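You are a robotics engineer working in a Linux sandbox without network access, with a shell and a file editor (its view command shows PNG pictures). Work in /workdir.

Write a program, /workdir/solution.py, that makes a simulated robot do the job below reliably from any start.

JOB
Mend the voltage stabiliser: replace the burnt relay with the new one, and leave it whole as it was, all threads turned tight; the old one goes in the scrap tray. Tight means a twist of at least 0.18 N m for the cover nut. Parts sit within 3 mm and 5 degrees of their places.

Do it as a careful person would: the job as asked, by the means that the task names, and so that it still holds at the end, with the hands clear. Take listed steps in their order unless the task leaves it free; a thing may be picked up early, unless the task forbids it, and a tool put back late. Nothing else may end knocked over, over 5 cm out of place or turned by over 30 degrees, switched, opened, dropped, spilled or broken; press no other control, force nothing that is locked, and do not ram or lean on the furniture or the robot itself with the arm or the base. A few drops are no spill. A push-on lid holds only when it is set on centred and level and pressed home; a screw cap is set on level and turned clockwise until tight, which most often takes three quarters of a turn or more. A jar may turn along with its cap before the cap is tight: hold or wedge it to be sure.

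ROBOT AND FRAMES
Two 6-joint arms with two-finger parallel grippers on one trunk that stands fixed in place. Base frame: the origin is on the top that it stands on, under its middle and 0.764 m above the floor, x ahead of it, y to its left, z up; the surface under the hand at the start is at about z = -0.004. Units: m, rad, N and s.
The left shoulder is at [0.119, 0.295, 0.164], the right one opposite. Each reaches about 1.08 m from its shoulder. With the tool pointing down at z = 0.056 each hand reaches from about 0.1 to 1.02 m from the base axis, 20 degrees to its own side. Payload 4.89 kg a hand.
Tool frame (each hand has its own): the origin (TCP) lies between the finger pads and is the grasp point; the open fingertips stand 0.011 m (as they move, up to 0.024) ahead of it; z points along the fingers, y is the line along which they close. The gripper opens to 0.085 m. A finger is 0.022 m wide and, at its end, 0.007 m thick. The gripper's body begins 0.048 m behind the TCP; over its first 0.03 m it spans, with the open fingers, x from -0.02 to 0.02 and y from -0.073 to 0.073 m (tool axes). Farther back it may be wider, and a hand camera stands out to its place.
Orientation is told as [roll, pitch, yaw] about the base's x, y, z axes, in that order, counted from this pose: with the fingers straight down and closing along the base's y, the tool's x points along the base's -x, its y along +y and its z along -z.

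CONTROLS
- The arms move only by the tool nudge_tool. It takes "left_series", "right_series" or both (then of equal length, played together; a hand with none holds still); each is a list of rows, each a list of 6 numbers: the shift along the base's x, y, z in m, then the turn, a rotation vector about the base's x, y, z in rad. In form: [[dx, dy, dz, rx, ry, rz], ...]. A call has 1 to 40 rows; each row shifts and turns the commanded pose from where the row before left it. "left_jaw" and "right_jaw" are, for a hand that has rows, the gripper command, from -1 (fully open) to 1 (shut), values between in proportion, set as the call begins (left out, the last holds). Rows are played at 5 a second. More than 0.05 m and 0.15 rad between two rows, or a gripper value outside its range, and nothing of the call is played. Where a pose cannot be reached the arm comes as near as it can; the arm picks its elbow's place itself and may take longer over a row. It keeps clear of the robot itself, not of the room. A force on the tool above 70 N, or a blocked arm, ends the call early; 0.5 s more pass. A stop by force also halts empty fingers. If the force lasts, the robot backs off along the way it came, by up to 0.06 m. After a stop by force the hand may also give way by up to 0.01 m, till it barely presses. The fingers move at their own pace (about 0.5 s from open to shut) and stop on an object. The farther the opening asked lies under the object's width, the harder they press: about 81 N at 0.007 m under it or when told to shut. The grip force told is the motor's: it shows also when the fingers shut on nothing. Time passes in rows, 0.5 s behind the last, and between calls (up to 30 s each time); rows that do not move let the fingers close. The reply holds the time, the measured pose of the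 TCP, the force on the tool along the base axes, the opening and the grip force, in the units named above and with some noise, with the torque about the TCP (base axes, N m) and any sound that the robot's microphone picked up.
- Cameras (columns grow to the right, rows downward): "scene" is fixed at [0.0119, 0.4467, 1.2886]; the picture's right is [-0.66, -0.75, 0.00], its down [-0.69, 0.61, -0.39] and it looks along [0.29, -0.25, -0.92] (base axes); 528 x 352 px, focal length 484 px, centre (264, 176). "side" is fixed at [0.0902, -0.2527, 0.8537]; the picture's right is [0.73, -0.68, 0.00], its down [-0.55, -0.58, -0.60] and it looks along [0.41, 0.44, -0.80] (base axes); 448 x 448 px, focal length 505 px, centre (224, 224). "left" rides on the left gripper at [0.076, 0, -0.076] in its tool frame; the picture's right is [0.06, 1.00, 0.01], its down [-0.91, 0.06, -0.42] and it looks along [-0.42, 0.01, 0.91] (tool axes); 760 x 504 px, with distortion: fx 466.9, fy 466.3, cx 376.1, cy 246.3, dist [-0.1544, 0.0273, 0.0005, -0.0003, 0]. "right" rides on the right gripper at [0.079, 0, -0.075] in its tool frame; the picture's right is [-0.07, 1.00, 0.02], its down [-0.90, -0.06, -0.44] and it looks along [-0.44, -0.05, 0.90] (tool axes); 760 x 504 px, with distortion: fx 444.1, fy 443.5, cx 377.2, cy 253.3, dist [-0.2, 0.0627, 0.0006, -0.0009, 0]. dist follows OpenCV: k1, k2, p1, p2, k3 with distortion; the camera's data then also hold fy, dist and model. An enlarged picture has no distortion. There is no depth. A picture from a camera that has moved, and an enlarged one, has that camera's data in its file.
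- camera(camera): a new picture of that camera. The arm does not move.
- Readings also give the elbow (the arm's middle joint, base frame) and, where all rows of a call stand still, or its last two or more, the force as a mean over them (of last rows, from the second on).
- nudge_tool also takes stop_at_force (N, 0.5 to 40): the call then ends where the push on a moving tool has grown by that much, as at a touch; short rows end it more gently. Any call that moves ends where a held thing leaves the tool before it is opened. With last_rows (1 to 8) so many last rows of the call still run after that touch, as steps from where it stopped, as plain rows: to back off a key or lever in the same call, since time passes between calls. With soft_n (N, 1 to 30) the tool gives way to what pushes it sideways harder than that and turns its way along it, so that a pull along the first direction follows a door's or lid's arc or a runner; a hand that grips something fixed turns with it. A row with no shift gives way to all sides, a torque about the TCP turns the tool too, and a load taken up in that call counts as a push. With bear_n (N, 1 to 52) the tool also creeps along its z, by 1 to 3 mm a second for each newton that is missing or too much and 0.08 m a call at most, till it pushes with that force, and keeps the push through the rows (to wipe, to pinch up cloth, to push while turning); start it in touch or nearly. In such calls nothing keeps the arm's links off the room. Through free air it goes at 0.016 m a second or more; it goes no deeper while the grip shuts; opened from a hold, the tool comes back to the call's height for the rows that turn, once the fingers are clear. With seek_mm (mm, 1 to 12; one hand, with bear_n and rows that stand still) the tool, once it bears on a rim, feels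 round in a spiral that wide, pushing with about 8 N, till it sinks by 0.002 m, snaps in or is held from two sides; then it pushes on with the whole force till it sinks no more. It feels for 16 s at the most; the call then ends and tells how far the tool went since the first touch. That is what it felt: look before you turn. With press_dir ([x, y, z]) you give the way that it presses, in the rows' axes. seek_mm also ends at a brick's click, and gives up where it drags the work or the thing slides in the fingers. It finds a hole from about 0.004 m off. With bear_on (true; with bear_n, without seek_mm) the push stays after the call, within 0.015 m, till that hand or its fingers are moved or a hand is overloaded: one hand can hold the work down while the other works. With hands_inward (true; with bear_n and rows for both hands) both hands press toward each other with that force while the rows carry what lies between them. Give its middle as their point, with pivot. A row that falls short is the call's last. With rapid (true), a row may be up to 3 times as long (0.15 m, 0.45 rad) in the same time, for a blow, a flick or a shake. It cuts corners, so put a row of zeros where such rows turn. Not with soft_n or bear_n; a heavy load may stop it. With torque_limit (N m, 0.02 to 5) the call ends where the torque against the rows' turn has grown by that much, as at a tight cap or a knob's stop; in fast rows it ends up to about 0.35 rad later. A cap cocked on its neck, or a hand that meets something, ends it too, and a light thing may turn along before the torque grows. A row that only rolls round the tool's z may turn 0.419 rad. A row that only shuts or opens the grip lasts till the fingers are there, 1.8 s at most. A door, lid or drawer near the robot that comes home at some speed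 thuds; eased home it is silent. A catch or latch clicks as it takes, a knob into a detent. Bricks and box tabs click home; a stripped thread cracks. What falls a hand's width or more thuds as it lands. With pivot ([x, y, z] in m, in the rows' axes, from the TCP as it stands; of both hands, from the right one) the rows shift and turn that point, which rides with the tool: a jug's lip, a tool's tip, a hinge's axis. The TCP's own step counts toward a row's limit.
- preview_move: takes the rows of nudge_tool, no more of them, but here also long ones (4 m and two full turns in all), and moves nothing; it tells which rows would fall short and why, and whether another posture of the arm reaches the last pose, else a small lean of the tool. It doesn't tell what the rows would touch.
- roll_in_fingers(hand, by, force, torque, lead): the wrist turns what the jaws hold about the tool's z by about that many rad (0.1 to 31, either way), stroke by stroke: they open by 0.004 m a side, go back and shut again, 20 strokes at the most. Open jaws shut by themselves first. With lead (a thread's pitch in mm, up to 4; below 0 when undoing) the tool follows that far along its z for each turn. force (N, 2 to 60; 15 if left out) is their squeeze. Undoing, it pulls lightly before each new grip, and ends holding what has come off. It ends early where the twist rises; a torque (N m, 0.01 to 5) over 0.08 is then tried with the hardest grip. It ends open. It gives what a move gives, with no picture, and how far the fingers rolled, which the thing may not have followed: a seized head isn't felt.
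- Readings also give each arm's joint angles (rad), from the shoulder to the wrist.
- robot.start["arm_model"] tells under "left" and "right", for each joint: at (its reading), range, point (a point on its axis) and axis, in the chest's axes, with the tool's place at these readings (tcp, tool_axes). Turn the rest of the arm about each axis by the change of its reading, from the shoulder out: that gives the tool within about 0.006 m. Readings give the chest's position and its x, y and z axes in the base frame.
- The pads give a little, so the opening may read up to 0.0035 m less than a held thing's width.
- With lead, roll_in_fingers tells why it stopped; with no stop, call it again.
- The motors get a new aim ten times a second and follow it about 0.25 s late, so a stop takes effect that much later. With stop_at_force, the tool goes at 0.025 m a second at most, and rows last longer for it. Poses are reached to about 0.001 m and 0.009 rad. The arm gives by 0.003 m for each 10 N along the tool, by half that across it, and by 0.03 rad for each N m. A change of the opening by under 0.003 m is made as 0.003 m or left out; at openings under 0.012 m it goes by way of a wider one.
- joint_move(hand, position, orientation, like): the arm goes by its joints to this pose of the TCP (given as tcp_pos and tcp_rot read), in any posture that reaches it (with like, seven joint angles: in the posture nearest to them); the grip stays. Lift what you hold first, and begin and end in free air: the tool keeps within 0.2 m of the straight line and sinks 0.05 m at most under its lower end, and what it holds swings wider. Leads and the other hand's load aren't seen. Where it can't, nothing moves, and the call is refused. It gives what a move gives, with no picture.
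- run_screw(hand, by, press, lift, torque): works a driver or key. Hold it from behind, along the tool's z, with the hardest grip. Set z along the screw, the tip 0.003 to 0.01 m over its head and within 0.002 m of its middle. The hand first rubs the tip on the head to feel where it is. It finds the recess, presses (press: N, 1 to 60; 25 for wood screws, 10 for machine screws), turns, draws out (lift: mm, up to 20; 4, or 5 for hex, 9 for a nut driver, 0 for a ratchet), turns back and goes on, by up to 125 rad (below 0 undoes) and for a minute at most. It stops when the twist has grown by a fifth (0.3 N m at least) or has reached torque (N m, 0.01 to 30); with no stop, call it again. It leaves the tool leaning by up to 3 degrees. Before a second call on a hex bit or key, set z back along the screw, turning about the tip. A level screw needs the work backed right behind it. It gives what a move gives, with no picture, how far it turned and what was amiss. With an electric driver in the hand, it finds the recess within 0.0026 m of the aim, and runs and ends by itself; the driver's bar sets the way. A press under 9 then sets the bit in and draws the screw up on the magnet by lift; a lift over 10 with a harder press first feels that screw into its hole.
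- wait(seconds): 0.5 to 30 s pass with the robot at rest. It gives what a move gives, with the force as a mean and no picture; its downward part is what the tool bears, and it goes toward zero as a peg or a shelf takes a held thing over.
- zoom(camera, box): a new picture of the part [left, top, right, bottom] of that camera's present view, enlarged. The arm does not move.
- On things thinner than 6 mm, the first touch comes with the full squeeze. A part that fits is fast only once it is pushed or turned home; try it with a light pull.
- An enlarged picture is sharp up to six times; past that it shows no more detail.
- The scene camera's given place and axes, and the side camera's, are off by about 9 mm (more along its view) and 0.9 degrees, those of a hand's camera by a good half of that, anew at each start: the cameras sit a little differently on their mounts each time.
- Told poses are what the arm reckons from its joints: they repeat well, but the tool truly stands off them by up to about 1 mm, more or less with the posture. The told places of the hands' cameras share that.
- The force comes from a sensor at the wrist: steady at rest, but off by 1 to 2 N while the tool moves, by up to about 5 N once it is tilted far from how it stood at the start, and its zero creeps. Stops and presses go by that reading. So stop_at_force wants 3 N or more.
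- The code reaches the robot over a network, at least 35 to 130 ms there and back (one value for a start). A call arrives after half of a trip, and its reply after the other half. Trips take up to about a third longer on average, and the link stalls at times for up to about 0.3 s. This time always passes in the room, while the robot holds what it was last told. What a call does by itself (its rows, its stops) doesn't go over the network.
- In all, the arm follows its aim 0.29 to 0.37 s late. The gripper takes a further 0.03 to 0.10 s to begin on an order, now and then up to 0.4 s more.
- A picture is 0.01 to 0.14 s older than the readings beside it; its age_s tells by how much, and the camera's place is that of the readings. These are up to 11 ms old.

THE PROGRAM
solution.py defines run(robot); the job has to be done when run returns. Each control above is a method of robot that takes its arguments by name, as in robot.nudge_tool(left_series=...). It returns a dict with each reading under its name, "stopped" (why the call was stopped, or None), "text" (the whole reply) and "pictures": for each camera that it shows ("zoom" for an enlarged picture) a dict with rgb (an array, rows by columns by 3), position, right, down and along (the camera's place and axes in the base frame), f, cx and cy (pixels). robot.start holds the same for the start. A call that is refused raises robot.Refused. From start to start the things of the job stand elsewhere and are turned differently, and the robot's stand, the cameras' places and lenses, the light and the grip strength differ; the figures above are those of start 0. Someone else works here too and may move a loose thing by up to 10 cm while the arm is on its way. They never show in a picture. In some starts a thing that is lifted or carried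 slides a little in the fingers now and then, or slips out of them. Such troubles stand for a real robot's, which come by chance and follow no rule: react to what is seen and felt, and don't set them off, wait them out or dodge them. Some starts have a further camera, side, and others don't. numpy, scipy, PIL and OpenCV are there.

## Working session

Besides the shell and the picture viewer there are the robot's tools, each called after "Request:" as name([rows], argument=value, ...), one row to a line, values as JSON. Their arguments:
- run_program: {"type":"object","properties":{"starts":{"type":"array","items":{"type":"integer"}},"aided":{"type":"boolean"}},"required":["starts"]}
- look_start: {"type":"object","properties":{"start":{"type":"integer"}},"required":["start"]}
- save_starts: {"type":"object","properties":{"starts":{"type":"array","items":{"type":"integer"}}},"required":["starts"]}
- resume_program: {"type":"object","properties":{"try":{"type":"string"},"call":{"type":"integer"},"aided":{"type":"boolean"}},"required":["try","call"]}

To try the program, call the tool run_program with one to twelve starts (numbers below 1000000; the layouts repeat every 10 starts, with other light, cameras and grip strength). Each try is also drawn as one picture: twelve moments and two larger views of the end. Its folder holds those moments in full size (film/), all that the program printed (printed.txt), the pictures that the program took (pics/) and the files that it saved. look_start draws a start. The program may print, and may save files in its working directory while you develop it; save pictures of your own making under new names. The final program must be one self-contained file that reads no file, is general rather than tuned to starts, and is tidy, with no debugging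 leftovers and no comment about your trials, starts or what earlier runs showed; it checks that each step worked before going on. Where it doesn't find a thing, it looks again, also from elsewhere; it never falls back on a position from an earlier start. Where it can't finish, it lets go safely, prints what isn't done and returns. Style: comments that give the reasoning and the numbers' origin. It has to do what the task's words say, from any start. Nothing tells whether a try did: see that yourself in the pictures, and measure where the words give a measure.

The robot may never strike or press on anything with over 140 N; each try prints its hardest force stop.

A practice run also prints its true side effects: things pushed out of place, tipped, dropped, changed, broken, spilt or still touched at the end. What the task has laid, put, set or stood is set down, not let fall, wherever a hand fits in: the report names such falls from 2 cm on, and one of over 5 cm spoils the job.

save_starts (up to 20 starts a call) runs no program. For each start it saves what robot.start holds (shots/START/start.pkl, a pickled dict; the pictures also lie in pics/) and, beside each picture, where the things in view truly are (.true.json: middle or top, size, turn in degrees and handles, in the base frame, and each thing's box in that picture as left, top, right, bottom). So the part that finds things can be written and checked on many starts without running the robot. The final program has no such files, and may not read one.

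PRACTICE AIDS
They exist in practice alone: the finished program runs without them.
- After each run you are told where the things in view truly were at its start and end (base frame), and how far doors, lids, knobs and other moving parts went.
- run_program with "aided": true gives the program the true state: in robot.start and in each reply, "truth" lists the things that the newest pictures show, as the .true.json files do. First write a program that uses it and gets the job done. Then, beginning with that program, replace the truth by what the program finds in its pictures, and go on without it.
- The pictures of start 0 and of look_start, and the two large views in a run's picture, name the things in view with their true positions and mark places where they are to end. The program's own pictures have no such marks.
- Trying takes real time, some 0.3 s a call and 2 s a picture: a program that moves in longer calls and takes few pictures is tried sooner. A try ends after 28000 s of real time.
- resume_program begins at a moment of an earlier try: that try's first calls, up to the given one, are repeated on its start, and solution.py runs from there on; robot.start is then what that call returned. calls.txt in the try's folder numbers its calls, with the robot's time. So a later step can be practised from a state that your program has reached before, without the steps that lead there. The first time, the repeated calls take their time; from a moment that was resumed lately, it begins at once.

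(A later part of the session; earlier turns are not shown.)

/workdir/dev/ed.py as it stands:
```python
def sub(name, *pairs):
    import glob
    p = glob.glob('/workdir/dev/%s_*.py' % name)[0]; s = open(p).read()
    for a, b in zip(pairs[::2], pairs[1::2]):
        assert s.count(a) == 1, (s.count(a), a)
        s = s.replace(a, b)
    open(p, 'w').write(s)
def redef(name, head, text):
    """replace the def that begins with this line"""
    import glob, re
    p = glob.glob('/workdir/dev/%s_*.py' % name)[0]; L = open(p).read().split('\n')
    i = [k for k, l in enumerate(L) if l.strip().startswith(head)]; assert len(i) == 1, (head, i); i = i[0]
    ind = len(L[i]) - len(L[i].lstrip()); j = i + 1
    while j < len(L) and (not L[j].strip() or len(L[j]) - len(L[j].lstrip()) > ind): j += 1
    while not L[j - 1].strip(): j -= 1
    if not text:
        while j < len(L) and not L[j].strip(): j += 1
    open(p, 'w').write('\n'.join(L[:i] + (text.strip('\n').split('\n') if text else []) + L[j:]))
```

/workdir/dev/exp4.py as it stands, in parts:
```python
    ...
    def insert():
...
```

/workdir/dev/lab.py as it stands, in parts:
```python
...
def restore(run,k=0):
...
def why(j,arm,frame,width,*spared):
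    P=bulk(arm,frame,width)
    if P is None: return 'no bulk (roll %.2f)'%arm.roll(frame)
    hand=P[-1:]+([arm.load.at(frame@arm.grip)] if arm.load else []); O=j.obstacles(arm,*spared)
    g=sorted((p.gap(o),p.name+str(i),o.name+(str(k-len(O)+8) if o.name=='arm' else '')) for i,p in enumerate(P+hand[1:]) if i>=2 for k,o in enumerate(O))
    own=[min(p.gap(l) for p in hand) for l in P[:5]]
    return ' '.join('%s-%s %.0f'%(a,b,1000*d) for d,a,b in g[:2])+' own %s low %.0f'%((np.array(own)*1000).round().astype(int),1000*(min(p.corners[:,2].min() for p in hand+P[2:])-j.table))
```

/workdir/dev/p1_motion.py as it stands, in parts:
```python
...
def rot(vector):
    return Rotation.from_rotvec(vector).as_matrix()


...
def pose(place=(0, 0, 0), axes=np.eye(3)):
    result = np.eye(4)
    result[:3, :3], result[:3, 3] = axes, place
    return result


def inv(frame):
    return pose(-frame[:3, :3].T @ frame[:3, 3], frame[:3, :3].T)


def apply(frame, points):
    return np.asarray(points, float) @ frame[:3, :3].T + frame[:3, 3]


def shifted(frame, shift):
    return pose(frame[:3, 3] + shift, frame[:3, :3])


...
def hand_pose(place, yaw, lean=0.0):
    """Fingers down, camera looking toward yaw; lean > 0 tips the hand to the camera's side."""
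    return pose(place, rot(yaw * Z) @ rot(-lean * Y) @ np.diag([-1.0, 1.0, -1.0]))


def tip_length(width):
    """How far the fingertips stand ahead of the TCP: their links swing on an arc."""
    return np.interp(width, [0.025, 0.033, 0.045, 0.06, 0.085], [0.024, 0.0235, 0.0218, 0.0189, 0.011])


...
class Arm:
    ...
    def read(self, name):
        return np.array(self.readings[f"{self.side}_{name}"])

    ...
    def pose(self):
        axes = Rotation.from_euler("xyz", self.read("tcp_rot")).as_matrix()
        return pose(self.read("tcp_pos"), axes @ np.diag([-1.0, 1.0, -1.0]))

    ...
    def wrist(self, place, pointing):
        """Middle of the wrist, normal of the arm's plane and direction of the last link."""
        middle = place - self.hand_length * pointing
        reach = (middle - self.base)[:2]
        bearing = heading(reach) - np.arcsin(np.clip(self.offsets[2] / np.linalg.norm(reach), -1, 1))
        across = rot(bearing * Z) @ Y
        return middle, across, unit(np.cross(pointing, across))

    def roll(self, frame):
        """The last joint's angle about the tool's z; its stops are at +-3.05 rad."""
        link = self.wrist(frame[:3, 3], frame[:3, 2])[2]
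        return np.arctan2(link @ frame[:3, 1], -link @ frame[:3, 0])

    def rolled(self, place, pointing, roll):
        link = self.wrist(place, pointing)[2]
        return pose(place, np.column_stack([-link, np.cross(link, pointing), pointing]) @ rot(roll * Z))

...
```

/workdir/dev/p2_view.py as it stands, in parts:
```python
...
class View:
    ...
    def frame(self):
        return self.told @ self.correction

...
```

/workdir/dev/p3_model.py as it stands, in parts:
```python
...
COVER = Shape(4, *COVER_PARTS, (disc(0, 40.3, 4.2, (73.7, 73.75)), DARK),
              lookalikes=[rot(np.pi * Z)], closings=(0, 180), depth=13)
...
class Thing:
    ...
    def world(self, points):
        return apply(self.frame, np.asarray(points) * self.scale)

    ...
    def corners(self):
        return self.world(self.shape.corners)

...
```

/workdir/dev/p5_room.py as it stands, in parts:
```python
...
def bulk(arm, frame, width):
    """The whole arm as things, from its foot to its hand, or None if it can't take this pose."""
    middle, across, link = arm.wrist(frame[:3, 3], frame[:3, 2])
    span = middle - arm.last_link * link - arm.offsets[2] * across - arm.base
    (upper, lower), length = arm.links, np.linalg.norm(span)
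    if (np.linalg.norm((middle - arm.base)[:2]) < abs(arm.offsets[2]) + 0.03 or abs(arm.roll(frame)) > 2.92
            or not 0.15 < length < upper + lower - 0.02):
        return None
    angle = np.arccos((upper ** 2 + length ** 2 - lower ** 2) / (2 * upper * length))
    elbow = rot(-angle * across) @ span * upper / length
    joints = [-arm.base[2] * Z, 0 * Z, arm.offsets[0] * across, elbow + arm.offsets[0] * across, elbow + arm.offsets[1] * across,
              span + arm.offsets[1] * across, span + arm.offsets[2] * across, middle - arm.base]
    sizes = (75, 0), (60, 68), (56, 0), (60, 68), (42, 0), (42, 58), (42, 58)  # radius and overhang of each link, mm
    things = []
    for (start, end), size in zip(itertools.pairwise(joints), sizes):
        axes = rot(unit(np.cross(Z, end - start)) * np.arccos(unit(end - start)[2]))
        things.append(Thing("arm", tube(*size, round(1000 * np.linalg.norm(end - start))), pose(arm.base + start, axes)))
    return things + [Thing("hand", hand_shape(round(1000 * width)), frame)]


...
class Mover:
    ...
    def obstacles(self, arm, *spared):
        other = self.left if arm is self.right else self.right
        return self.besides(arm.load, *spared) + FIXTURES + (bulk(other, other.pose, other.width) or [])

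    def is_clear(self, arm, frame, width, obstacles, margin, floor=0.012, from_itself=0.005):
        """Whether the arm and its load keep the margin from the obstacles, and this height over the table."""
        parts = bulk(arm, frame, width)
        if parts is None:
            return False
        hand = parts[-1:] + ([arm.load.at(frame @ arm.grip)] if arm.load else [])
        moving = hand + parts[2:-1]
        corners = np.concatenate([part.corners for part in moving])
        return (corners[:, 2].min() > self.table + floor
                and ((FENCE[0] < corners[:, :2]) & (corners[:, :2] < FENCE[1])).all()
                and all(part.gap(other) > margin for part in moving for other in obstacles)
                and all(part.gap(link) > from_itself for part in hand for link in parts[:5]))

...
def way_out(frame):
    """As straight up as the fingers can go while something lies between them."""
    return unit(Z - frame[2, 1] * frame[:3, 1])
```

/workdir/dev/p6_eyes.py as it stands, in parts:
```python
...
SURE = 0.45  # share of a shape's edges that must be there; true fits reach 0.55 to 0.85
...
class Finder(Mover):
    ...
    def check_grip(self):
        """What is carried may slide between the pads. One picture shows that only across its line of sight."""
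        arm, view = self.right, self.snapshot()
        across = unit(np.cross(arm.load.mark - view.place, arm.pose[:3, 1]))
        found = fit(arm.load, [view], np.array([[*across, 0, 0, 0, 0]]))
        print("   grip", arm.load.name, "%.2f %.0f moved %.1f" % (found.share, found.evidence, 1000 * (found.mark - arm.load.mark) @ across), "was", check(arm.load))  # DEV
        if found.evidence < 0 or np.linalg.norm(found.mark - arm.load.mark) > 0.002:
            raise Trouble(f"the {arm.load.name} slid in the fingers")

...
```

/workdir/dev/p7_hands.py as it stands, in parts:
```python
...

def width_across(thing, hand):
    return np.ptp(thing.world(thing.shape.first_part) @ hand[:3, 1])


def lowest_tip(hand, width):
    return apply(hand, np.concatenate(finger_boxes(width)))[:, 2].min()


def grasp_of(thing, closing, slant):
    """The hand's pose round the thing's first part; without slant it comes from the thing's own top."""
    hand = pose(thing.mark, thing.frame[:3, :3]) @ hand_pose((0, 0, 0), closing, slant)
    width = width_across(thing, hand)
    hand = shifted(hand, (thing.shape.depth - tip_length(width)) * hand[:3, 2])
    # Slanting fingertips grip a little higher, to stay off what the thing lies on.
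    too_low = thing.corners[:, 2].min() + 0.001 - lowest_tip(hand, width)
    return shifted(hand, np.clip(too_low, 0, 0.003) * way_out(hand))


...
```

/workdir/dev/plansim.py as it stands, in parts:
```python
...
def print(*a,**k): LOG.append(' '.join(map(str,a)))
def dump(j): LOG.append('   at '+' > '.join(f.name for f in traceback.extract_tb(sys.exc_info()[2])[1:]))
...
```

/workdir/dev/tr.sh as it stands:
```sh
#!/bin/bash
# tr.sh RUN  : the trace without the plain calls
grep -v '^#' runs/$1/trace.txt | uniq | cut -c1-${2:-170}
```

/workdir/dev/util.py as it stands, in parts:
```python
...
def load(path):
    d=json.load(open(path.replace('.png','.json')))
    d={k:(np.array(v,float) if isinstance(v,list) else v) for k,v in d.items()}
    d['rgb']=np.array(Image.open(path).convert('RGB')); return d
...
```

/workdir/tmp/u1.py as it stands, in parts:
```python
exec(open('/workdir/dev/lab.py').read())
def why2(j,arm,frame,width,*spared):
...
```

```bash
cd /workdir; grep -n -B9 -A1 "box gave way" runs/022_start9/trace.txt | cut -c1-230 | head -60; grep -n -B8 -A1 "box gave way" runs/022_start5/trace.txt | cut -c1-230; cat tmp/ps_drop.txt; pgrep -f plansim
```

```text
362-#395 t719 nudge l [0.3287, 0.2159, 0.1287] [-0.003, -0.749, -1.307] F [0.1, 0.4, -1.1] T [-0.11, 0.03, -0.07] w 0.0 71.9   
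363-#396 t720 nudge l [0.3287, 0.2159, 0.1287] [-0.003, -0.747, -1.308] F [0.3, 0.2, -0.8] T [-0.07, 0.05, -0.09] w 0.0 71.8   
364-#397 t722 nudge l [0.3285, 0.216, 0.1037] [-0.003, -0.749, -1.309] F [0.0, 0.3, -1.7] T [-0.14, -0.02, -0.06] w 0.0 71.5 {'stop_at_force': 6}  
365-#398 t724 nudge l [0.3288, 0.2162, 0.0984] [-0.003, -0.749, -1.307] F [0.3, -0.1, -1.4] T [-0.13, -0.02, -0.09] w 0.0 85.8 {'stop_at_force': 4} stopped in row 5 (left hand): TOUCH 
366-#399 t726 nudge l [0.3291, 0.2156, 0.0984] [0.0, -0.748, -1.309] F [-0.6, 1.2, 4.9] T [-0.13, 0.01, -0.11] w 0.0 85.7   
367-#400 t727 nudge l [0.3291, 0.2156, 0.0984] [0.0, -0.748, -1.309] F [-0.5, 1.3, 4.7] T [-0.18, 0.01, -0.1] w 0.0 85.8   
368-#401 t728 nudge l [0.3291, 0.2156, 0.0984] [0.0, -0.748, -1.309] F [-0.5, 1.1, 4.9] T [-0.14, 0.02, -0.1] w 0.0 86.0   
369-#402 t730 nudge l [0.3291, 0.2156, 0.0984] [0.0, -0.748, -1.309] F [-0.5, 0.8, 5.0] T [-0.1, 0.02, -0.1] w 0.0 85.2   
370-#403 t732 nudge l [0.3291, 0.2156, 0.0984] [0.0, -0.748, -1.309] F [-0.3, 0.9, 5.1] T [-0.1, 0.03, -0.12] w 0.0 85.3   
371:Beginning afresh: the box gave way under the hand that was to hold it.
372-      at put_nut_on:1440 > hold_cover:1335 > press:218 > keep_pressing:231
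--
412-#447 t812 nudge l [0.3302, 0.2156, 0.1291] [0.002, -0.745, -1.318] F [0.4, 0.6, -1.2] T [-0.15, 0.05, -0.1] w 0.0 71.9   
413-#448 t813 nudge l [0.3302, 0.2156, 0.1292] [0.002, -0.745, -1.318] F [0.8, 0.6, -1.6] T [-0.17, 0.09, -0.15] w 0.0 71.9   
414-#449 t815 nudge l [0.329, 0.2156, 0.1041] [-0.002, -0.756, -1.316] F [0.2, 0.3, -1.8] T [-0.16, 0.01, -0.08] w 0.0 72.0 {'stop_at_force': 6}  
415-#450 t817 nudge l [0.3303, 0.2158, 0.0984] [0.0, -0.754, -1.316] F [0.4, 0.3, -0.7] T [-0.1, -0.02, -0.06] w 0.0 85.3 {'stop_at_force': 4} stopped in row 5 (left hand): TOUCH 
416-#451 t819 nudge l [0.3304, 0.2155, 0.0983] [-0.002, -0.754, -1.316] F [-2.6, 2.3, 6.0] T [-0.08, 0.04, -0.07] w 0.0 85.0   
417-#452 t820 nudge l [0.3304, 0.2155, 0.0983] [-0.002, -0.754, -1.316] F [-2.4, 2.2, 5.9] T [-0.09, 0.06, -0.1] w 0.0 85.6   
418-#453 t822 nudge l [0.3304, 0.2155, 0.0983] [-0.002, -0.754, -1.316] F [-2.4, 2.0, 5.9] T [-0.06, 0.06, -0.09] w 0.0 85.7   
419-#454 t823 nudge l [0.3304, 0.2155, 0.0983] [-0.002, -0.754, -1.316] F [-2.5, 2.2, 5.9] T [-0.1, 0.05, -0.09] w 0.0 85.2   
420-#455 t825 nudge l [0.3304, 0.2155, 0.0983] [-0.002, -0.754, -1.316] F [-2.1, 2.2, 5.9] T [-0.1, 0.06, -0.11] w 0.0 85.3   
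421:Beginning afresh: the box gave way under the hand that was to hold it.
422-      at put_nut_on:1440 > hold_cover:1335 > press:218 > keep_pressing:231
--
462-#499 t905 nudge l [0.3294, 0.2158, 0.1292] [0.003, -0.749, -1.313] F [0.2, 0.3, -1.2] T [-0.12, 0.01, -0.07] w 0.0 71.9   
463-#500 t906 nudge l [0.3295, 0.2159, 0.1292] [0.003, -0.749, -1.313] F [0.2, 0.0, -1.2] T [-0.09, 0.01, -0.06] w 0.0 72.2   
464-#501 t908 nudge l [0.3294, 0.216, 0.1042] [0.003, -0.749, -1.313] F [0.5, 0.3, -1.0] T [-0.1, 0.03, -0.1] w 0.0 71.7 {'stop_at_force': 6}  
465-#502 t910 nudge l [0.3298, 0.216, 0.0985] [0.001, -0.749, -1.321] F [0.5, 0.2, -0.8] T [-0.12, 0.0, -0.08] w 0.0 85.9 {'stop_at_force': 4} stopped in row 5 (left hand): TOUCH 
466-#503 t912 nudge l [0.3298, 0.2159, 0.0984] [0.0, -0.749, -1.319] F [-5.5, 3.8, 13.0] T [-0.17, 0.12, -0.13] w 0.0 85.9   
467-#504 t913 nudge l [0.3298, 0.2159, 0.0984] [0.0, -0.749, -1.319] F [-5.5, 3.7, 12.9] T [-0.15, 0.13, -0.13] w 0.0 85.5   
468-#505 t914 nudge l [0.3298, 0.2159, 0.0984] [0.0, -0.749, -1.321] F [-5.5, 3.8, 13.0] T [-0.15, 0.12, -0.13] w 0.0 85.8   
469-#506 t916 nudge l [0.3299, 0.2159, 0.0984] [0.0, -0.749, -1.321] F [-5.3, 3.7, 12.6] T [-0.17, 0.14, -0.14] w 0.0 85.5   
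470-#507 t917 nudge l [0.3299, 0.2159, 0.0984] [0.0, -0.749, -1.321] F [-5.4, 3.8, 12.9] T [-0.15, 0.11, -0.13] w 0.0 85.8   
471:Beginning afresh: the box gave way under the hand that was to hold it.
472-      at put_nut_on:1440 > hold_cover:1335 > press:218 > keep_pressing:231
--
512-#551 t997 nudge l [0.3292, 0.2149, 0.1287] [-0.002, -0.747, -1.314] F [0.5, 0.8, -1.2] T [-0.14, 0.05, -0.11] w 0.0 71.2   
513-#552 t998 nudge l [0.3292, 0.2149, 0.1287] [-0.002, -0.747, -1.314] F [0.4, 0.7, -1.3] T [-0.15, 0.04, -0.11] w 0.0 71.6   
514-#553 t1000 nudge l [0.33, 0.215, 0.1037] [-0.004, -0.747, -1.314] F [0.1, 0.2, -1.2] T [-0.12, 0.0, -0.09] w 0.0 71.6 {'stop_at_force': 6}  
515-#554 t1001 nudge l [0.3302, 0.2153, 0.0985] [-0.002, -0.747, -1.314] F [0.4, 0.6, -0.9] T [-0.14, 0.0, -0.06] w 0.0 85.6 {'stop_at_force': 4} stopped in row 6 (left hand): TOUCH 
516-#555 t1003 nudge l [0.3303, 0.2151, 0.0984] [-0.004, -0.747, -1.312] F [-5.4, 4.0, 13.2] T [-0.14, 0.13, -0.11] w 0.0 85.7   
517-#556 t1004 nudge l [0.3303, 0.2151, 0.0984] [-0.004, -0.747, -1.314] F [-5.5, 4.2, 13.0] T [-0.18, 0.13, -0.11] w 0.0 85.5   
518-#557 t1006 nudge l [0.3303, 0.2151, 0.0984] [-0.004, -0.747, -1.314] F [-5.3, 4.1, 13.4] T [-0.15, 0.13, -0.14] w 0.0 85.4   
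519-#558 t1007 nudge l [0.3303, 0.2151, 0.0984] [-0.004, -0.747, -1.314] F [-5.2, 4.2, 13.1] T [-0.19, 0.13, -0.14] w 0.0 85.7   
520-#559 t1008 nudge l [0.3303, 0.2151, 0.0984] [-0.004, -0.747, -1.314] F [-5.3, 4.2, 13.1] T [-0.19, 0.13, -0.14] w 0.0 86.1   
521:Beginning afresh: the box gave way under the hand that was to hold it.
522-      at put_nut_on:1440 > hold_cover:1335 > press:218 > keep_pressing:231
--
562-#603 t1090 nudge l [0.3306, 0.2155, 0.1291] [-0.005, -0.747, -1.312] F [0.5, 0.5, -1.5] T [-0.15, 0.03, -0.1] w 0.0 71.6   
563-#604 t1091 nudge l [0.3306, 0.2155, 0.1291] [-0.005, -0.747, -1.312] F [0.8, 0.4, -1.5] T [-0.14, 0.07, -0.13] w 0.0 70.8   
564-#605 t1093 nudge l [0.3307, 0.2148, 0.1036] [0.0, -0.749, -1.317] F [0.5, 0.4, -1.3] T [-0.12, 0.02, -0.11] w 0.0 71.7 {'stop_at_force': 6}  
565-#606 t1094 nudge l [0.3309, 0.2152, 0.0986] [0.004, -0.749, -1.319] F [1.0, 0.4, -0.6] T [-0.12, 0.07, -0.14] w 0.0 85.9 {'stop_at_force': 4} stopped in row 5 (left hand): TOUCH 
566-#607 t1096 nudge l [0.3309, 0.2151, 0.0984] [0.001, -0.75, -1.319] F [-4.7, 3.1, 13.2] T [-0.11, 0.22, -0.18] w 0.0 85.6   
567-#608 t1098 nudge l [0.3309, 0.2151, 0.0984] [0.001, -0.75, -1.319] F [-4.5, 3.6, 13.1] T [-0.18, 0.22, -0.21] w 0.0 85.3   
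568-#609 t1099 nudge l [0.331, 0.2151, 0.0984] [0.001, -0.75, -1.319] F [-4.6, 3.4, 13.1] T [-0.15, 0.2, -0.2] w 0.0 85.9   
569-#610 t1100 nudge l [0.331, 0.2151, 0.0984] [0.001, -0.75, -1.319] F [-4.8, 3.3, 13.4] T [-0.12, 0.2, -0.18] w 0.0 85.6   
570-#611 t1102 nudge l [0.331, 0.2151, 0.0984] [0.001, -0.75, -1.319] F [-4.3, 3.4, 13.0] T [-0.16, 0.22, -0.21] w 0.0 85.8   
571:Beginning afresh: the box gave way under the hand that was to hold it.
572-      at put_nut_on:1440 > hold_cover:1335 > press:218 > keep_pressing:231
--
330-#361 t654 nudge l [0.2372, 0.2038, 0.0942] [-0.005, -0.756, 0.278] F [-0.5, 0.1, 16.7] T [0.12, 0.54, 0.16] w 0.0 47.8   
331-#362 t655 nudge r [0.3438, 0.1722, 0.1114] [-0.002, 0.003, 2.094] F [-0.9, -0.7, 0.5] T [0.09, -0.13, -0.01] w 0.0244 57.6 {'stop_at_force': 6}  OTHER [-0.3, 0.2, 16.3]
332-#363 t658 nudge r [0.3443, 0.1729, 0.101] [-0.002, 0.002, 2.094] F [2.2, 1.0, 1.5] T [0.08, -0.03, -0.01] w 0.0244 57.8 {'stop_at_force': 4} stopped in row 8 (right hand): TOUCH 
333-#364 t659 nudge l [0.2377, 0.2037, 0.0943] [-0.007, -0.761, 0.279] F [0.0, -0.7, 14.2] T [0.07, 0.49, 0.11] w 0.0 47.5   
334-#365 t660 nudge l [0.2377, 0.2037, 0.0943] [-0.007, -0.761, 0.279] F [0.3, -1.0, 13.9] T [0.11, 0.46, 0.16] w 0.0 47.4   
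335-#366 t662 nudge l [0.2377, 0.2036, 0.0943] [-0.007, -0.761, 0.281] F [0.0, -0.7, 13.8] T [0.09, 0.46, 0.13] w 0.0 47.0   
336-#367 t663 nudge l [0.2377, 0.2036, 0.0943] [-0.007, -0.761, 0.281] F [0.2, -1.0, 14.4] T [0.09, 0.52, 0.15] w 0.0 48.1   
337-#368 t664 nudge l [0.2377, 0.2036, 0.0943] [-0.009, -0.761, 0.281] F [-0.1, -0.9, 14.0] T [0.1, 0.46, 0.14] w 0.0 48.0   
338:Beginning afresh: the box gave way under the hand that was to hold it.
339-      at put_nut_on:1448 > screw_nut_down:1413 > stroke:1375 > spin:1363 > keep_pressing:231
19 None cpu 14 rows 2813 DROP cover [ 0.22  0.11 -0.01] [0. 0. 1.] gap 0.040 DROP cover [ 0.23  0.17 -0.01] [0. 0. 1.] gap 0.026 the right hand has no room to get there.    at put_cover_on > fetch > approach
20 take_nut_off cpu 7 rows 1354 DROP nut [0.53 0.11 0.01] [-1.  0.  0.] gap 0.016 the right hand has no room to get there.    at take_nut_off > stand_aside > take > grip > grip > approach
21 scrap_old_relay cpu 17 rows 3364 DROP new relay [ 0.36 -0.12  0.03] [ 0.  0. -1.] gap 0.074 DROP burnt relay [0.29 0.45 0.03] [ 0.  0. -1.] gap 0.004 the left hand has no room to get there.    at scrap_old_relay > take > grip > grip > approach
25 put_cover_on cpu 13 rows 3093 DROP cover [ 0.15  0.06 -0.01] [0. 0. 1.] gap 0.002 the right hand has no room to get there.    at put_cover_on > stand_aside > take > grip > grip > approach
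26 take_cover_off cpu 7 rows 1538 DROP cover [ 0.16  0.12 -0.01] [0. 0. 1.] gap 0.029 the right hand has no room to get there.    at take_cover_off > stand_aside > take > grip > grip > approach
31 put_nut_on cpu 16 rows 4123 DROP new relay [ 0.37 -0.12  0.  ] [-1.  0.  0.] gap 0.047 DROP cover [ 0.3  -0.08 -0.01] [0. 0. 1.] gap 0.037 DROP nut [0.5  0.11 0.  ] [-1.  0.  0.] gap 0.012 the right hand has no room to get there.    at put_nut_on > stand_aside > take > grip > grip > approach
45 put_nut_on cpu 15 rows 3180 DROP nut [0.31 0.26 0.  ] [-1.  0.  0.] gap 0.005 the right hand has no room to get there.    at put_nut_on > stand_aside > take > grip > grip > approach
46 scrap_old_relay cpu 19 rows 3496 DROP new relay [ 0.17 -0.22  0.04] [ 0.  0. -1.] gap 0.093 DROP new relay [ 0.27 -0.22  0.04] [ 0.  0. -1.] gap 0.067 the right arm has no way out.    at park the left hand has no room to get there.    at scrap_old_relay > pull_old_relay > grip > grip > approach
48 take_nut_off cpu 6 rows 1172 DROP nut [0.52 0.02 0.01] [-1.  0.  0.] gap 0.007 the right hand has no room to get there.    at take_nut_off > stand_aside > take > grip > grip > approach
51 put_nut_on cpu 13 rows 3376 DROP nut [ 0.56  0.07 -0.01] [0. 0. 1.] gap 0.013 DROP nut [0.55 0.07 0.  ] [-1.  0.  0.] gap 0.011 the right hand has no room to get there.    at put_nut_on > stand_aside > take > grip > grip > approach
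53 take_cover_off cpu 8 rows 1544 DROP cover [ 0.09  0.26 -0.  ] [0. 0. 1.] gap 0.042 the right hand has no room to get there.    at take_cover_off > stand_aside > take > grip > grip > approach
55 take_cover_off cpu 8 rows 1769 DROP nut [0.44 0.09 0.  ] [-1.  0.  0.] gap 0.017 DROP cover [ 0.13  0.13 -0.01] [0. 0. 1.] gap 0.046 the right hand has no room to get there.    at take_cover_off > stand_aside > take > grip > grip > approach
57 put_nut_on cpu 12 rows 3283 DROP nut [0.53 0.05 0.01] [-1.  0.  0.] gap 0.007 the right hand has no room to get there.    at put_nut_on > stand_aside > take > grip > grip > approach
failed 12 of 60 cpu [ 9.83 15.67 26.57] rows [2479.5 3291.1 4123. ] pics [ 60.  99. 126.]
```

```bash
cd /workdir; dev/tr.sh 022_start4 150 | tail -32; grep -h twists runs/022_start*/trace.txt
```

```text
   grip new relay 0.70 30 moved -0.4 was @[289 182  86] tilt 0 ERR [-0.2 -0.4 -0.2] yaw -0.3 truetilt 0
   refit chassis 0.82 517 @[322 214  43] tilt 0 ERR [-1.1 -0.6 -1.6] yaw 0.5 truetilt 0
   refit new relay 0.84 121 @[290 180  42] tilt 0 ERR [-1.3 -0.6 -1.1] yaw -0.2 truetilt 0
== done: plug the new relay in 559.1
   refit chassis 0.81 510 @[322 214  44] tilt 0 ERR [-1.1 -0.6 -1.5] yaw 0.5 truetilt 0
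   refit cover 0.86 308 @[424 -81  47] tilt 0 ERR [-1.5 -0.4 -0.7] yaw -0.0 truetilt 0
   glance cover 0.87 71 @[425 -81  47] tilt 0 ERR [-1.4 -0.4 -0.7] yaw -0.0 truetilt 0
   grip cover 0.65 27 moved -0.6 was @[322 214 173] tilt 0 ERR [-0.8 -0.5 -0.5] yaw -0.3 truetilt 0
   refit cover 0.80 270 @[322 214  54] tilt 0 ERR [-1.  -0.7 -1.3] yaw -0.2 truetilt 0
== done: put the cover on 638.1
   refit cover 0.83 280 @[322 214  54] tilt 0 ERR [-1.  -0.6 -1. ] yaw -0.2 truetilt 0
   refit nut 0.70 93 @[440 120   5] tilt 0 ERR [-1.4 -0.3 -0.7] yaw 34.9 truetilt 0
   glance nut 0.74 34 @[440 120   5] tilt 0 ERR [-1.3 -0.3 -0.7] yaw 38.3 truetilt 0
   grip nut 0.29 -0 moved -0.3 was @[359 197 144] tilt 0 ERR [-0.5 -0.7 -0.8] yaw 35.1 truetilt 1
Beginning afresh: the nut slid in the fingers.
      at put_nut_on:1439 > fetch:1291 > check_grip:1038
   refit cover 0.83 285 @[322 214  54] tilt 0 ERR [-1.1 -0.7 -1.2] yaw -0.2 truetilt 0
   refit nut 0.63 77 @[420 119   5] tilt 0 ERR [-0.9 -0.5 -0.7] yaw 41.5 truetilt 0
   glance nut 0.58 21 @[420 120   5] tilt 0 ERR [-1.  -0.5 -0.7] yaw 44.1 truetilt 0
   grip nut 0.29 -0 moved -0.1 was @[360 198 145] tilt 0 ERR [-0.5 -0.9 -0.8] yaw 41.7 truetilt 0
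Beginning afresh: the nut slid in the fingers.
      at put_nut_on:1439 > fetch:1291 > check_grip:1038
   refit cover 0.83 284 @[322 214  54] tilt 0 ERR [-1.1 -0.7 -1.3] yaw -0.2 truetilt 0
   refit nut 0.64 81 @[421 120   5] tilt 0 ERR [-0.5 -0.9 -0.7] yaw 35.9 truetilt 0
   glance nut 0.60 23 @[421 120   5] tilt 0 ERR [-0.4 -0.9 -0.7] yaw 37.2 truetilt 0
   grip nut 0.40 5 moved 0.0 was @[360 196 131] tilt 0 ERR [-0.3 -0.5 -0.4] yaw 36.0 truetilt 0
   twists 0.05 [0.16 0.36 0.44] gap 0.1
   refit cover 0.82 255 @[324 211  54] tilt 0 ERR [-0.9 -1.2 -1.2] yaw -0.2 truetilt 0
   refit nut 0.87 96 @[362 193  87] tilt 0 ERR [-1.3 -0.7 -0.6] yaw 25.2 truetilt 0
== done: screw the nut tight 986.9
The stabiliser is mended.
cpu 52.851837565
   twists 0.0 [0.27 0.38 0.45] gap 0.3
   twists 0.05 [0.16 0.36 0.44] gap 0.1
   twists 0.01 [0.01 0.05] gap 0.0
   twists 0.0 [0.31 0.37 0.44] gap 0.0
   twists 0.0 [0.2  0.24 0.35 0.39] gap 0.0
   twists 0.0 [0.   0.02] gap 0.1
   twists 0.0 [0.19 0.31 0.38 0.45] gap 0.0
   twists 0.0 [0.01 0.02] gap 0.1
   twists 0.01 [0.29 0.37 0.58] gap 0.0
```

```bash
cd /workdir; export OMP_NUM_THREADS=1; cat > tmp/u7.py <<'E'
__name__='x'; exec(open('tmp/u1.py').read())
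for run in ('022_start9','022_start5'):
    for k in range(len(pickle.load(open(f'runs/{run}/dump.pkl','rb')))):
        j=restore('runs/'+run,k); print(run,k,why(j,j.left,j.left.pose,0,j.cover,j.chassis),j.readings['left_joint angles'],'R roll %.2f'%j.right.roll(j.right.pose), j.left.read('force'))
print(j.readings['text'])
E
python tmp/u7.py; for r in 022_start9 022_start5 022_start3 022_start4; do echo $r; grep "nudge l" runs/$r/trace.txt | grep -A3 "left hand): TOUCH" | grep "w 0.0 " | cut -c1-150 | (head -4; tail -4); done
```

```text
022_start9 0 hand7-hand 39 hand7-scrap tray 41 own [ 95  46  62 145  44] low 81 [-0.422, -0.557, 0.0, 2.768, 2.063, 0.834, -1.789] R roll -0.76 [-0.3  0.9  5.1]
022_start9 1 hand7-scrap tray 40 hand7-hand 41 own [ 98  48  62 145  45] low 81 [-0.422, -0.545, 0.0, 2.765, 2.061, 0.829, -1.801] R roll -0.77 [-2.1  2.2  5.9]
022_start9 2 hand7-scrap tray 41 hand7-hand 43 own [ 98  48  62 145  45] low 81 [-0.421, -0.546, 0.0, 2.763, 2.059, 0.834, -1.801] R roll -0.77 [-5.4  3.8 12.9]
022_start9 3 hand7-scrap tray 40 hand7-hand 42 own [ 98  49  63 145  45] low 81 [-0.414, -0.541, 0.0, 2.763, 2.073, 0.836, -1.787] R roll -0.77 [-5.3  4.2 13.1]
022_start9 4 hand7-hand 40 hand7-scrap tray 40 own [ 99  50  63 145  45] low 81 [-0.415, -0.539, 0.0, 2.765, 2.077, 0.833, -1.792] R roll -0.77 [-4.3  3.4 13. ]
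022_start9 5 hand7-scrap tray 40 hand7-hand 42 own [ 97  48  63 145  44] low 81 [-0.421, -0.546, 0.0, 2.766, 2.068, 0.831, -1.798] R roll -0.77 [-6.   3.2 13. ]
022_start9 6 hand7-hand 15 hand7-scrap tray 40 own [ 99  51  66 144  45] low 82 [-0.412, -0.527, 0.0, 2.768, 2.1, 0.822, -1.785] R roll 1.04 [-1.4  1.7  9.1]
022_start5 0 no bulk (roll -1.13) [0.969, -0.133, 0.0, 2.782, 2.953, 2.281, 1.133] R roll -1.17 [-0.1 -0.9 14. ]
clock: 664.4
left_tcp_pos: [0.2377, 0.2036, 0.0943]
left_tcp_rot: [-0.009, -0.761, 0.281]
left_force: [-0.1, -0.9, 14.0]
left_mean force: [0.19, -0.91, 14.08]
left_wrist_torque: [0.1, 0.46, 0.14]
left_gripper_width: 0.0
left_finger_force: 48.0
left_joint angles: [0.969, -0.133, 0.0, 2.782, 2.953, 2.281, 1.133]
left_elbow: [0.0228, 0.462, 0.5849]
right_tcp_pos: [0.3443, 0.1729, 0.101]
right_tcp_rot: [0.0, 0.002, 2.094]
right_force: [2.4, 1.5, 1.2]
right_mean force: [2.35, 1.55, 0.98]
right_wrist_torque: [0.06, 0.0, 0.0]
right_gripper_width: 0.0244
right_finger_force: 57.9
right_joint angles: [0.92, 0.499, 0.0, 1.588, 2.087, 1.573, -1.175]
right_elbow: [0.1779, -0.254, 0.5371]
left joints allow a turn about the tool's z of: [4.189, 0.0]
chest position: [-0.0, 0.0001, 0.164]
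chest axes: [[1.0, 0.0, 0.0001], [0.0, 1.0, 0.0001], [-0.0001, -0.0001, 1.0]]
022_start9
#122 t201 nudge l [0.3316, 0.2146, 0.0984] [0.001, -0.747, -1.475] F [0.2, 0.9, -0.6] T [-0.19, -0.01, -0.04] w 0.0 85.9 {'stop_at_force': 4} stopped 
#123 t203 nudge l [0.3323, 0.2138, 0.0983] [0.005, -0.751, -1.478] F [-0.5, 2.8, 12.3] T [-0.23, 0.01, -0.07] w 0.0 85.6   
#124 t204 nudge l [0.3324, 0.2137, 0.0982] [0.005, -0.753, -1.477] F [-3.5, 3.0, 19.5] T [-0.27, 0.07, -0.08] w 0.0 85.6   
#146 t277 nudge l [0.3326, 0.2137, 0.0982] [0.004, -0.756, -1.477] F [-5.3, 3.6, 13.7] T [-0.21, 0.14, -0.09] w 0.0 85.2   
022_start5
#97 t160 nudge l [0.2371, 0.2029, 0.0945] [0.002, -0.749, 0.272] F [4.0, -0.6, 1.0] T [0.01, 0.49, 0.1] w 0.0 47.8 {'stop_at_force': 4} stopped in row
#98 t162 nudge l [0.2376, 0.203, 0.0942] [-0.002, -0.752, 0.276] F [-0.2, -0.1, 13.3] T [0.03, 0.52, 0.09] w 0.0 47.7   
#99 t163 nudge l [0.2377, 0.2029, 0.094] [-0.004, -0.756, 0.278] F [-1.3, 0.8, 19.8] T [0.07, 0.48, 0.09] w 0.0 47.5   
#119 t224 nudge l [0.2385, 0.2026, 0.0943] [-0.007, -0.761, 0.281] F [-1.3, -0.1, 17.9] T [0.07, 0.47, 0.1] w 0.0 48.1   
022_start3
#122 t197 nudge l [0.2904, 0.2245, 0.0997] [-0.003, -0.752, 0.419] F [2.5, -1.5, 1.4] T [0.08, 0.34, 0.22] w 0.0 40.0 {'stop_at_force': 4} stopped in 
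#123 t199 nudge l [0.2905, 0.2246, 0.0995] [-0.004, -0.754, 0.419] F [-3.7, -1.6, 14.6] T [0.11, 0.42, 0.23] w 0.0 40.2   
#124 t200 nudge l [0.2905, 0.2247, 0.0995] [-0.007, -0.754, 0.422] F [-6.2, -4.0, 21.1] T [0.07, 0.44, 0.24] w 0.0 40.5   
#150 t282 nudge l [0.2924, 0.2251, 0.0994] [-0.01, -0.765, 0.426] F [-4.3, -2.3, 15.1] T [0.13, 0.34, 0.24] w 0.0 40.0   
022_start4
#97 t164 nudge l [0.3094, 0.3049, 0.1043] [-0.003, -0.747, -1.885] F [-2.5, 0.4, 2.3] T [0.1, -0.37, 0.22] w 0.0 51.8 {'stop_at_force': 4} stopped in 
#98 t166 nudge l [0.3094, 0.3046, 0.1042] [-0.005, -0.749, -1.883] F [-5.2, 2.5, 16.4] T [0.07, -0.29, 0.21] w 0.0 52.2   
#99 t167 nudge l [0.3093, 0.3046, 0.1041] [-0.003, -0.749, -1.885] F [-3.3, 3.3, 20.3] T [0.1, -0.33, 0.17] w 0.0 51.8   
#119 t239 nudge l [0.3096, 0.3043, 0.1042] [-0.002, -0.756, -1.883] F [-5.5, 2.9, 17.1] T [0.01, -0.31, 0.23] w 0.0 51.8   
```

```bash
cd /workdir; grep -h "   grip " runs/0{18,19,20,21,22}*/trace.txt | cut -c1-130 | sort; grep -h "   glance " runs/0{19,20,22}*/trace.txt | awk '{print $2,$3,$4,$5}' | sort | uniq | awk '{k=$1; if(c[k]++<4) print}'
```

```text
   grip cover 0.53 27 moved -0.3 was @[428  80 158] tilt 0 ERR [-0.4  0.1  1.9] yaw -0.1 truetilt 0
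   grip cover 0.59 20 moved -0.4 was @[449  84 158] tilt 0 ERR [-0.7 -0.7 -0.1] yaw 0.0 truetilt 0
   grip cover 0.60 20 moved -0.6 was @[413 147 171] tilt 0 ERR [-0.1 -0.3 -0.3] yaw 0.4 truetilt 0
   grip cover 0.64 23 @[226 138 299] tilt 1 ERR [ 0.1 -0.2 -0.9] yaw -0.3 truetilt 0 was @[226 138 299] tilt 0 ERR [ 0.  -0.4 -0.5
   grip cover 0.65 27 moved -0.6 was @[322 214 173] tilt 0 ERR [-0.8 -0.5 -0.5] yaw -0.3 truetilt 0
   grip cover 0.71 34 moved -0.5 was @[423 107 173] tilt 0 ERR [-0.1  0.   0.1] yaw 0.4 truetilt 0
   grip cover 0.75 36 moved -0.3 was @[315  -1 153] tilt 0 ERR [-0.3  0.5 -0.3] yaw -0.1 truetilt 0
   grip cover 0.77 53 moved -0.2 was @[427  78 158] tilt 0 ERR [-0.   0.3  0.4] yaw -0.0 truetilt 0
   grip cover 0.81 42 moved -0.4 was @[306 160 149] tilt 0 ERR [0.3 0.1 0.3] yaw -0.4 truetilt 0
   grip cover 0.82 58 moved -0.3 was @[354 204 154] tilt 0 ERR [ 0.4 -0.3 -0.5] yaw 0.3 truetilt 0
   grip cover 0.84 45 moved -0.1 was @[401 114 150] tilt 0 ERR [ 1.1 -0.1  0. ] yaw -0.1 truetilt 0
   grip cover 0.88 48 moved -0.3 was @[386 148 169] tilt 0 ERR [ 0.  -0.1  0.5] yaw -0.1 truetilt 0
   grip new relay 0.14 -11 @[ 458 -196   55] tilt 5 ERR [ -3.  -20.2  17.5] yaw -0.1 truetilt 7 was @[ 460 -179   47] tilt 0 ERR [
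   grip new relay 0.51 16 moved -0.5 was @[347 160  84] tilt 0 ERR [ 0.2  0.6 -0.4] yaw 0.4 truetilt 1
   grip new relay 0.53 17 moved 0.1 was @[410  39  85] tilt 0 ERR [-0.2 -0.6 -0.3] yaw -0.4 truetilt 1
   grip new relay 0.57 20 moved -0.2 was @[392  69  79] tilt 0 ERR [-0.1  0.3  0.8] yaw -0.1 truetilt 0
   grip new relay 0.57 20 moved 0.1 was @[410  37  87] tilt 0 ERR [ 0.2 -0.2 -0. ] yaw -0.3 truetilt 0
   grip new relay 0.60 23 moved 0.0 was @[307 115  80] tilt 0 ERR [-0.3 -0.5  0.7] yaw 0.7 truetilt 0
   grip new relay 0.62 24 moved 0.2 was @[319 -44  82] tilt 0 ERR [-0.6 -0.1 -0.3] yaw 0.1 truetilt 0
   grip new relay 0.64 24 moved -0.1 was @[383 111  85] tilt 0 ERR [-0.6  0.1 -0.3] yaw -0.2 truetilt 0
   grip new relay 0.64 26 moved -0.5 was @[395  70  86] tilt 0 ERR [-0.3  0.4 -0.5] yaw -0.0 truetilt 0
   grip new relay 0.66 28 moved -1.7 was @[382 101  82] tilt 0 ERR [0.  0.5 2.6] yaw -0.4 truetilt 0
   grip new relay 0.70 30 moved -0.4 was @[289 182  86] tilt 0 ERR [-0.2 -0.4 -0.2] yaw -0.3 truetilt 0
   grip new relay 0.71 32 @[ 225 -124   33] tilt 86 ERR [ 1.1 -0.5 -0.8] yaw -88.4 truetilt 90 was @[ 225 -123   33] tilt 90 ERR [
   grip new relay 0.71 33 @[ 226 -124   33] tilt 86 ERR [ 0.5 -1.1 -0.8] yaw 88.6 truetilt 90 was @[ 224 -123   33] tilt 90 ERR [-
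   grip new relay 0.72 35 @[ 225 -125   34] tilt 86 ERR [ 0.2 -0.4 -0.7] yaw -73.6 truetilt 90 was @[ 225 -125   35] tilt 90 ERR [
   grip new relay 0.73 34 @[ 224 -125   33] tilt 86 ERR [ 0.2 -0.6 -0.7] yaw -24.3 truetilt 90 was @[ 224 -124   33] tilt 90 ERR [
   grip new relay 0.75 35 @[ 225 -123   33] tilt 86 ERR [ 1.  -0.2 -0.8] yaw 88.5 truetilt 90 was @[ 225 -123   33] tilt 90 ERR [ 
   grip new relay 0.75 36 @[ 223 -124   35] tilt 86 ERR [ 0.3  0.  -0.3] yaw -77.8 truetilt 90 was @[ 223 -123   35] tilt 90 ERR [
   grip new relay 0.76 37 @[ 224 -124   34] tilt 86 ERR [ 0.  -0.1 -0.9] yaw -89.4 truetilt 90 was @[ 224 -124   34] tilt 90 ERR [
   grip new relay 0.76 47 @[ 459 -185   38] tilt 90 ERR [-0.5  1.5 -0.8] yaw -17.9 truetilt 90 was @[ 458 -186   39] tilt 90 ERR [
   grip new relay 0.77 34 moved -0.2 was @[413  59  86] tilt 0 ERR [ 0.3  0.1 -0.4] yaw -0.5 truetilt 0
   grip new relay 0.77 37 @[ 225 -123   33] tilt 86 ERR [ 0.6 -0.3 -0.8] yaw -89.7 truetilt 90 was @[ 224 -123   33] tilt 90 ERR [
   grip new relay 0.77 39 @[ 225 -126   34] tilt 86 ERR [ 0.8 -0.8 -0.8] yaw -88.4 truetilt 90 was @[ 224 -125   35] tilt 90 ERR [
   grip new relay 0.78 49 @[ 222 -204   35] tilt 90 ERR [-0.   0.8 -1.5] yaw -49.1 truetilt 90 was @[ 222 -205   36] tilt 90 ERR [
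   grip new relay 0.87 56 @[ 220 -201   44] tilt 4 ERR [0.2 0.5 0.4] yaw -0.5 truetilt 0 was @[ 220 -201   45] tilt 0 ERR [0.3 0.3
   grip nut 0.29 -0 moved -0.1 was @[360 198 145] tilt 0 ERR [-0.5 -0.9 -0.8] yaw 41.7 truetilt 0
   grip nut 0.29 -0 moved -0.3 was @[359 197 144] tilt 0 ERR [-0.5 -0.7 -0.8] yaw 35.1 truetilt 1
   grip nut 0.40 5 moved 0.0 was @[360 196 131] tilt 0 ERR [-0.3 -0.5 -0.4] yaw 36.0 truetilt 0
   grip nut 0.49 9 moved -0.3 was @[428 153 140] tilt 0 ERR [ 0.2 -0.   0.9] yaw 87.9 truetilt 0
   grip nut 0.55 11 moved -0.1 was @[465  75 141] tilt 0 ERR [ 0.3 -0.2 -0.1] yaw 15.8 truetilt 1
   grip nut 0.55 11 moved -0.2 was @[350  16 122] tilt 0 ERR [ 0.2  0.3 -0. ] yaw -73.9 truetilt 1
   grip nut 0.55 12 moved -0.4 was @[428 152 124] tilt 0 ERR [-0.1  0.3  0.4] yaw 72.0 truetilt 1
   grip nut 0.55 12 moved 0.4 was @[482  62 127] tilt 0 ERR [ 0.1  0.2 -0.2] yaw -29.1 truetilt 0
   grip nut 0.56 12 moved -0.0 was @[428 153 124] tilt 0 ERR [-0.7  0.  -0.4] yaw 66.1 truetilt 1
   grip nut 0.56 12 moved -0.1 was @[428 152 125] tilt 0 ERR [-0.1 -0.6  0.7] yaw 83.1 truetilt 1
   grip nut 0.56 12 moved -0.4 was @[428 154 125] tilt 0 ERR [-0.5 -0.3  0.6] yaw 82.9 truetilt 0
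   grip nut 0.56 12 moved -0.6 was @[393 211 123] tilt 0 ERR [ 0.3  0.4 -0.7] yaw 62.0 truetilt 0
   grip nut 0.56 12 moved 0.1 was @[450 133 140] tilt 0 ERR [-0.2  0.6 -0.6] yaw -51.0 truetilt 0
   grip nut 0.56 12 moved 0.7 was @[441 119 120] tilt 0 ERR [ 0.7 -0.2 -0.1] yaw 3.9 truetilt 1
   grip nut 0.56 13 moved -0.2 was @[462  92 144] tilt 0 ERR [-0.2  0.2 -0.3] yaw -88.1 truetilt 1
   grip nut 0.57 13 moved -0.3 was @[427 155 124] tilt 0 ERR [-0.5 -0.1  0.4] yaw 79.0 truetilt 1
   grip nut 0.57 13 moved 0.1 was @[428 152 125] tilt 0 ERR [-0.4 -0.1  0.5] yaw 67.0 truetilt 0
   grip nut 0.58 13 moved 0.3 was @[344 172 118] tilt 0 ERR [-0.1 -0.1 -0.4] yaw 87.0 truetilt 0
   grip nut 0.59 13 moved -0.1 was @[467  77 125] tilt 0 ERR [ 0.6  0.2 -1.1] yaw 13.9 truetilt 1
   grip nut 0.61 15 @[517  82  32] tilt 7 ERR [-4.1  1.9 -2.6] yaw -58.7 truetilt 0 was @[520  80  35] tilt 0 ERR [-1.2 -0.1 -0.1]
cover 0.71 64 @[195
cover 0.73 53 @[402
cover 0.73 54 @[402
cover 0.74 54 @[423
new relay 0.00 -33
new relay 0.01 -43
new relay 0.55 27
new relay 0.56 39
nut 0.55 20 @[458
nut 0.58 21 @[420
nut 0.60 23 @[421
nut 0.65 19 @[349
```

```bash
cd /workdir; cat > tmp/e6.py <<'E'
import sys; sys.path.insert(0,'dev')
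from ed import *
sub('p6','if found.evidence < 0 or np.linalg.norm(found.mark - arm.load.mark) > 0.002:','if found.share < SURE / 2 or np.linalg.norm(found.mark - arm.load.mark) > 0.002:  # the fingers hide much')
sub('p1','''    def rolled(self, place, pointing, roll):''','''    def span(self, frame):
        """From the shoulder to the end of the forearm, within the arm's plane."""
        middle, across, link = self.wrist(frame[:3, 3], frame[:3, 2])
        return middle - self.last_link * link - self.offsets[2] * across - self.base

    def can_take(self, frame):
        """Whether the joints allow this pose. The elbow stops at a span of 0.155 m; pressing takes 0.01 m more."""
        middle = self.wrist(frame[:3, 3], frame[:3, 2])[0]
        return (np.linalg.norm((middle - self.base)[:2]) > abs(self.offsets[2]) + 0.03 and abs(self.roll(frame)) < 2.92
                and 0.168 < np.linalg.norm(self.span(frame)) < sum(self.links) - 0.02)

    def rolled(self, place, pointing, roll):''')
sub('p5','''    """The whole arm as things, from its foot to its hand, or None if it can't take this pose."""
    middle, across, link = arm.wrist(frame[:3, 3], frame[:3, 2])
    span = middle - arm.last_link * link - arm.offsets[2] * across - arm.base
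    (upper, lower), length = arm.links, np.linalg.norm(span)
    if (np.linalg.norm((middle - arm.base)[:2]) < abs(arm.offsets[2]) + 0.03 or abs(arm.roll(frame)) > 2.92
            or not 0.15 < length < upper + lower - 0.02):
        return None
    angle = np.arccos((upper ** 2 + length ** 2 - lower ** 2) / (2 * upper * length))
''','''    """The whole arm as things, from its foot to its hand."""
    (middle, across, _), span = arm.wrist(frame[:3, 3], frame[:3, 2]), arm.span(frame)
    (upper, lower), length = arm.links, np.linalg.norm(span)
    angle = np.arccos(min((upper ** 2 + length ** 2 - lower ** 2) / (2 * upper * length), 1))
''','(bulk(other, other.pose, other.width) or [])','bulk(other, other.pose, other.width)',
'''        parts = bulk(arm, frame, width)
        if parts is None:
            return False
''','''        if not arm.can_take(frame):
            return False
        parts = bulk(arm, frame, width)
''')
redef('p7','def width_across','''
def gripped_range(thing, hand):
    """Where the thing begins and ends along the closing line. The cover is taken by its handle."""
    places = apply(inv(hand), thing.world(COVER.first_part) if thing.shape is COVER else thing.corners)[:, 1]
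    return places.min(), places.max()


def width_across(thing, hand):
    return np.ptp(gripped_range(thing, hand))
''')
redef('p7','def grasp_of','''
def grasp_of(thing, closing, slant, end_on=False):
    """The hand's pose round the thing. Without slant it comes from the thing's own top; end on, it closes on that."""
    hand = pose(thing.mark, thing.frame[:3, :3] @ rot(end_on * np.pi / 2 * X)) @ hand_pose((0, 0, 0), closing, slant)
    width = width_across(thing, hand)
    hand = hand @ pose((0, np.mean(gripped_range(thing, hand)), thing.shape.depth - tip_length(width)))
    # Slanting fingertips grip a little higher, to stay off what the thing lies on.
    too_low = thing.corners[:, 2].min() + 0.001 - lowest_tip(hand, width)
    return shifted(hand, np.clip(too_low, 0, 0.003) * way_out(hand))
''')
E
python tmp/e6.py; grep -n "first_part\|max(width_across" dev/p?_*.py; python - <<'E'
import sys; sys.path.insert(0,'/workdir/dev')
__name__='x'; exec(open('/workdir/tmp/u1.py').read())
for run in ('022_start9','022_start5'):
    for k in range(len(pickle.load(open(f'runs/{run}/dump.pkl','rb')))):
        j=restore('runs/'+run,k); a=j.left; F=a.read('force')[2]+1; give=0.00015 * (Z + a.aim[2, 2] * a.aim[:3, 2]); print(np.linalg.norm(a.span(a.pose)).round(4),np.linalg.norm(a.span(shifted(a.pose,-F*1.5*give))).round(4),np.linalg.norm(a.span(shifted(a.pose,-30*give))).round(4))
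E
```

```text
dev/p3_model.py:45:        self.first_part, self.colour = parts[0][0] / 1000, parts[0][1]
dev/p3_model.py:46:        self.mark, sizes = self.first_part.mean(axis=0), np.ptp(self.first_part, axis=0)
dev/p7_hands.py:18:    places = apply(inv(hand), thing.world(COVER.first_part) if thing.shape is COVER else thing.corners)[:, 1]
dev/p7_hands.py:68:        opening = max(width_across(thing, grasp) for grasp in grasps) + SPARE
0.1548 0.153 0.149
0.1566 0.1546 0.1509
0.1573 0.1533 0.1515
0.1573 0.1532 0.1516
0.157 0.153 0.1513
0.1554 0.1513 0.1496
0.1552 0.1524 0.1496
0.1495 0.1465 0.1455
```

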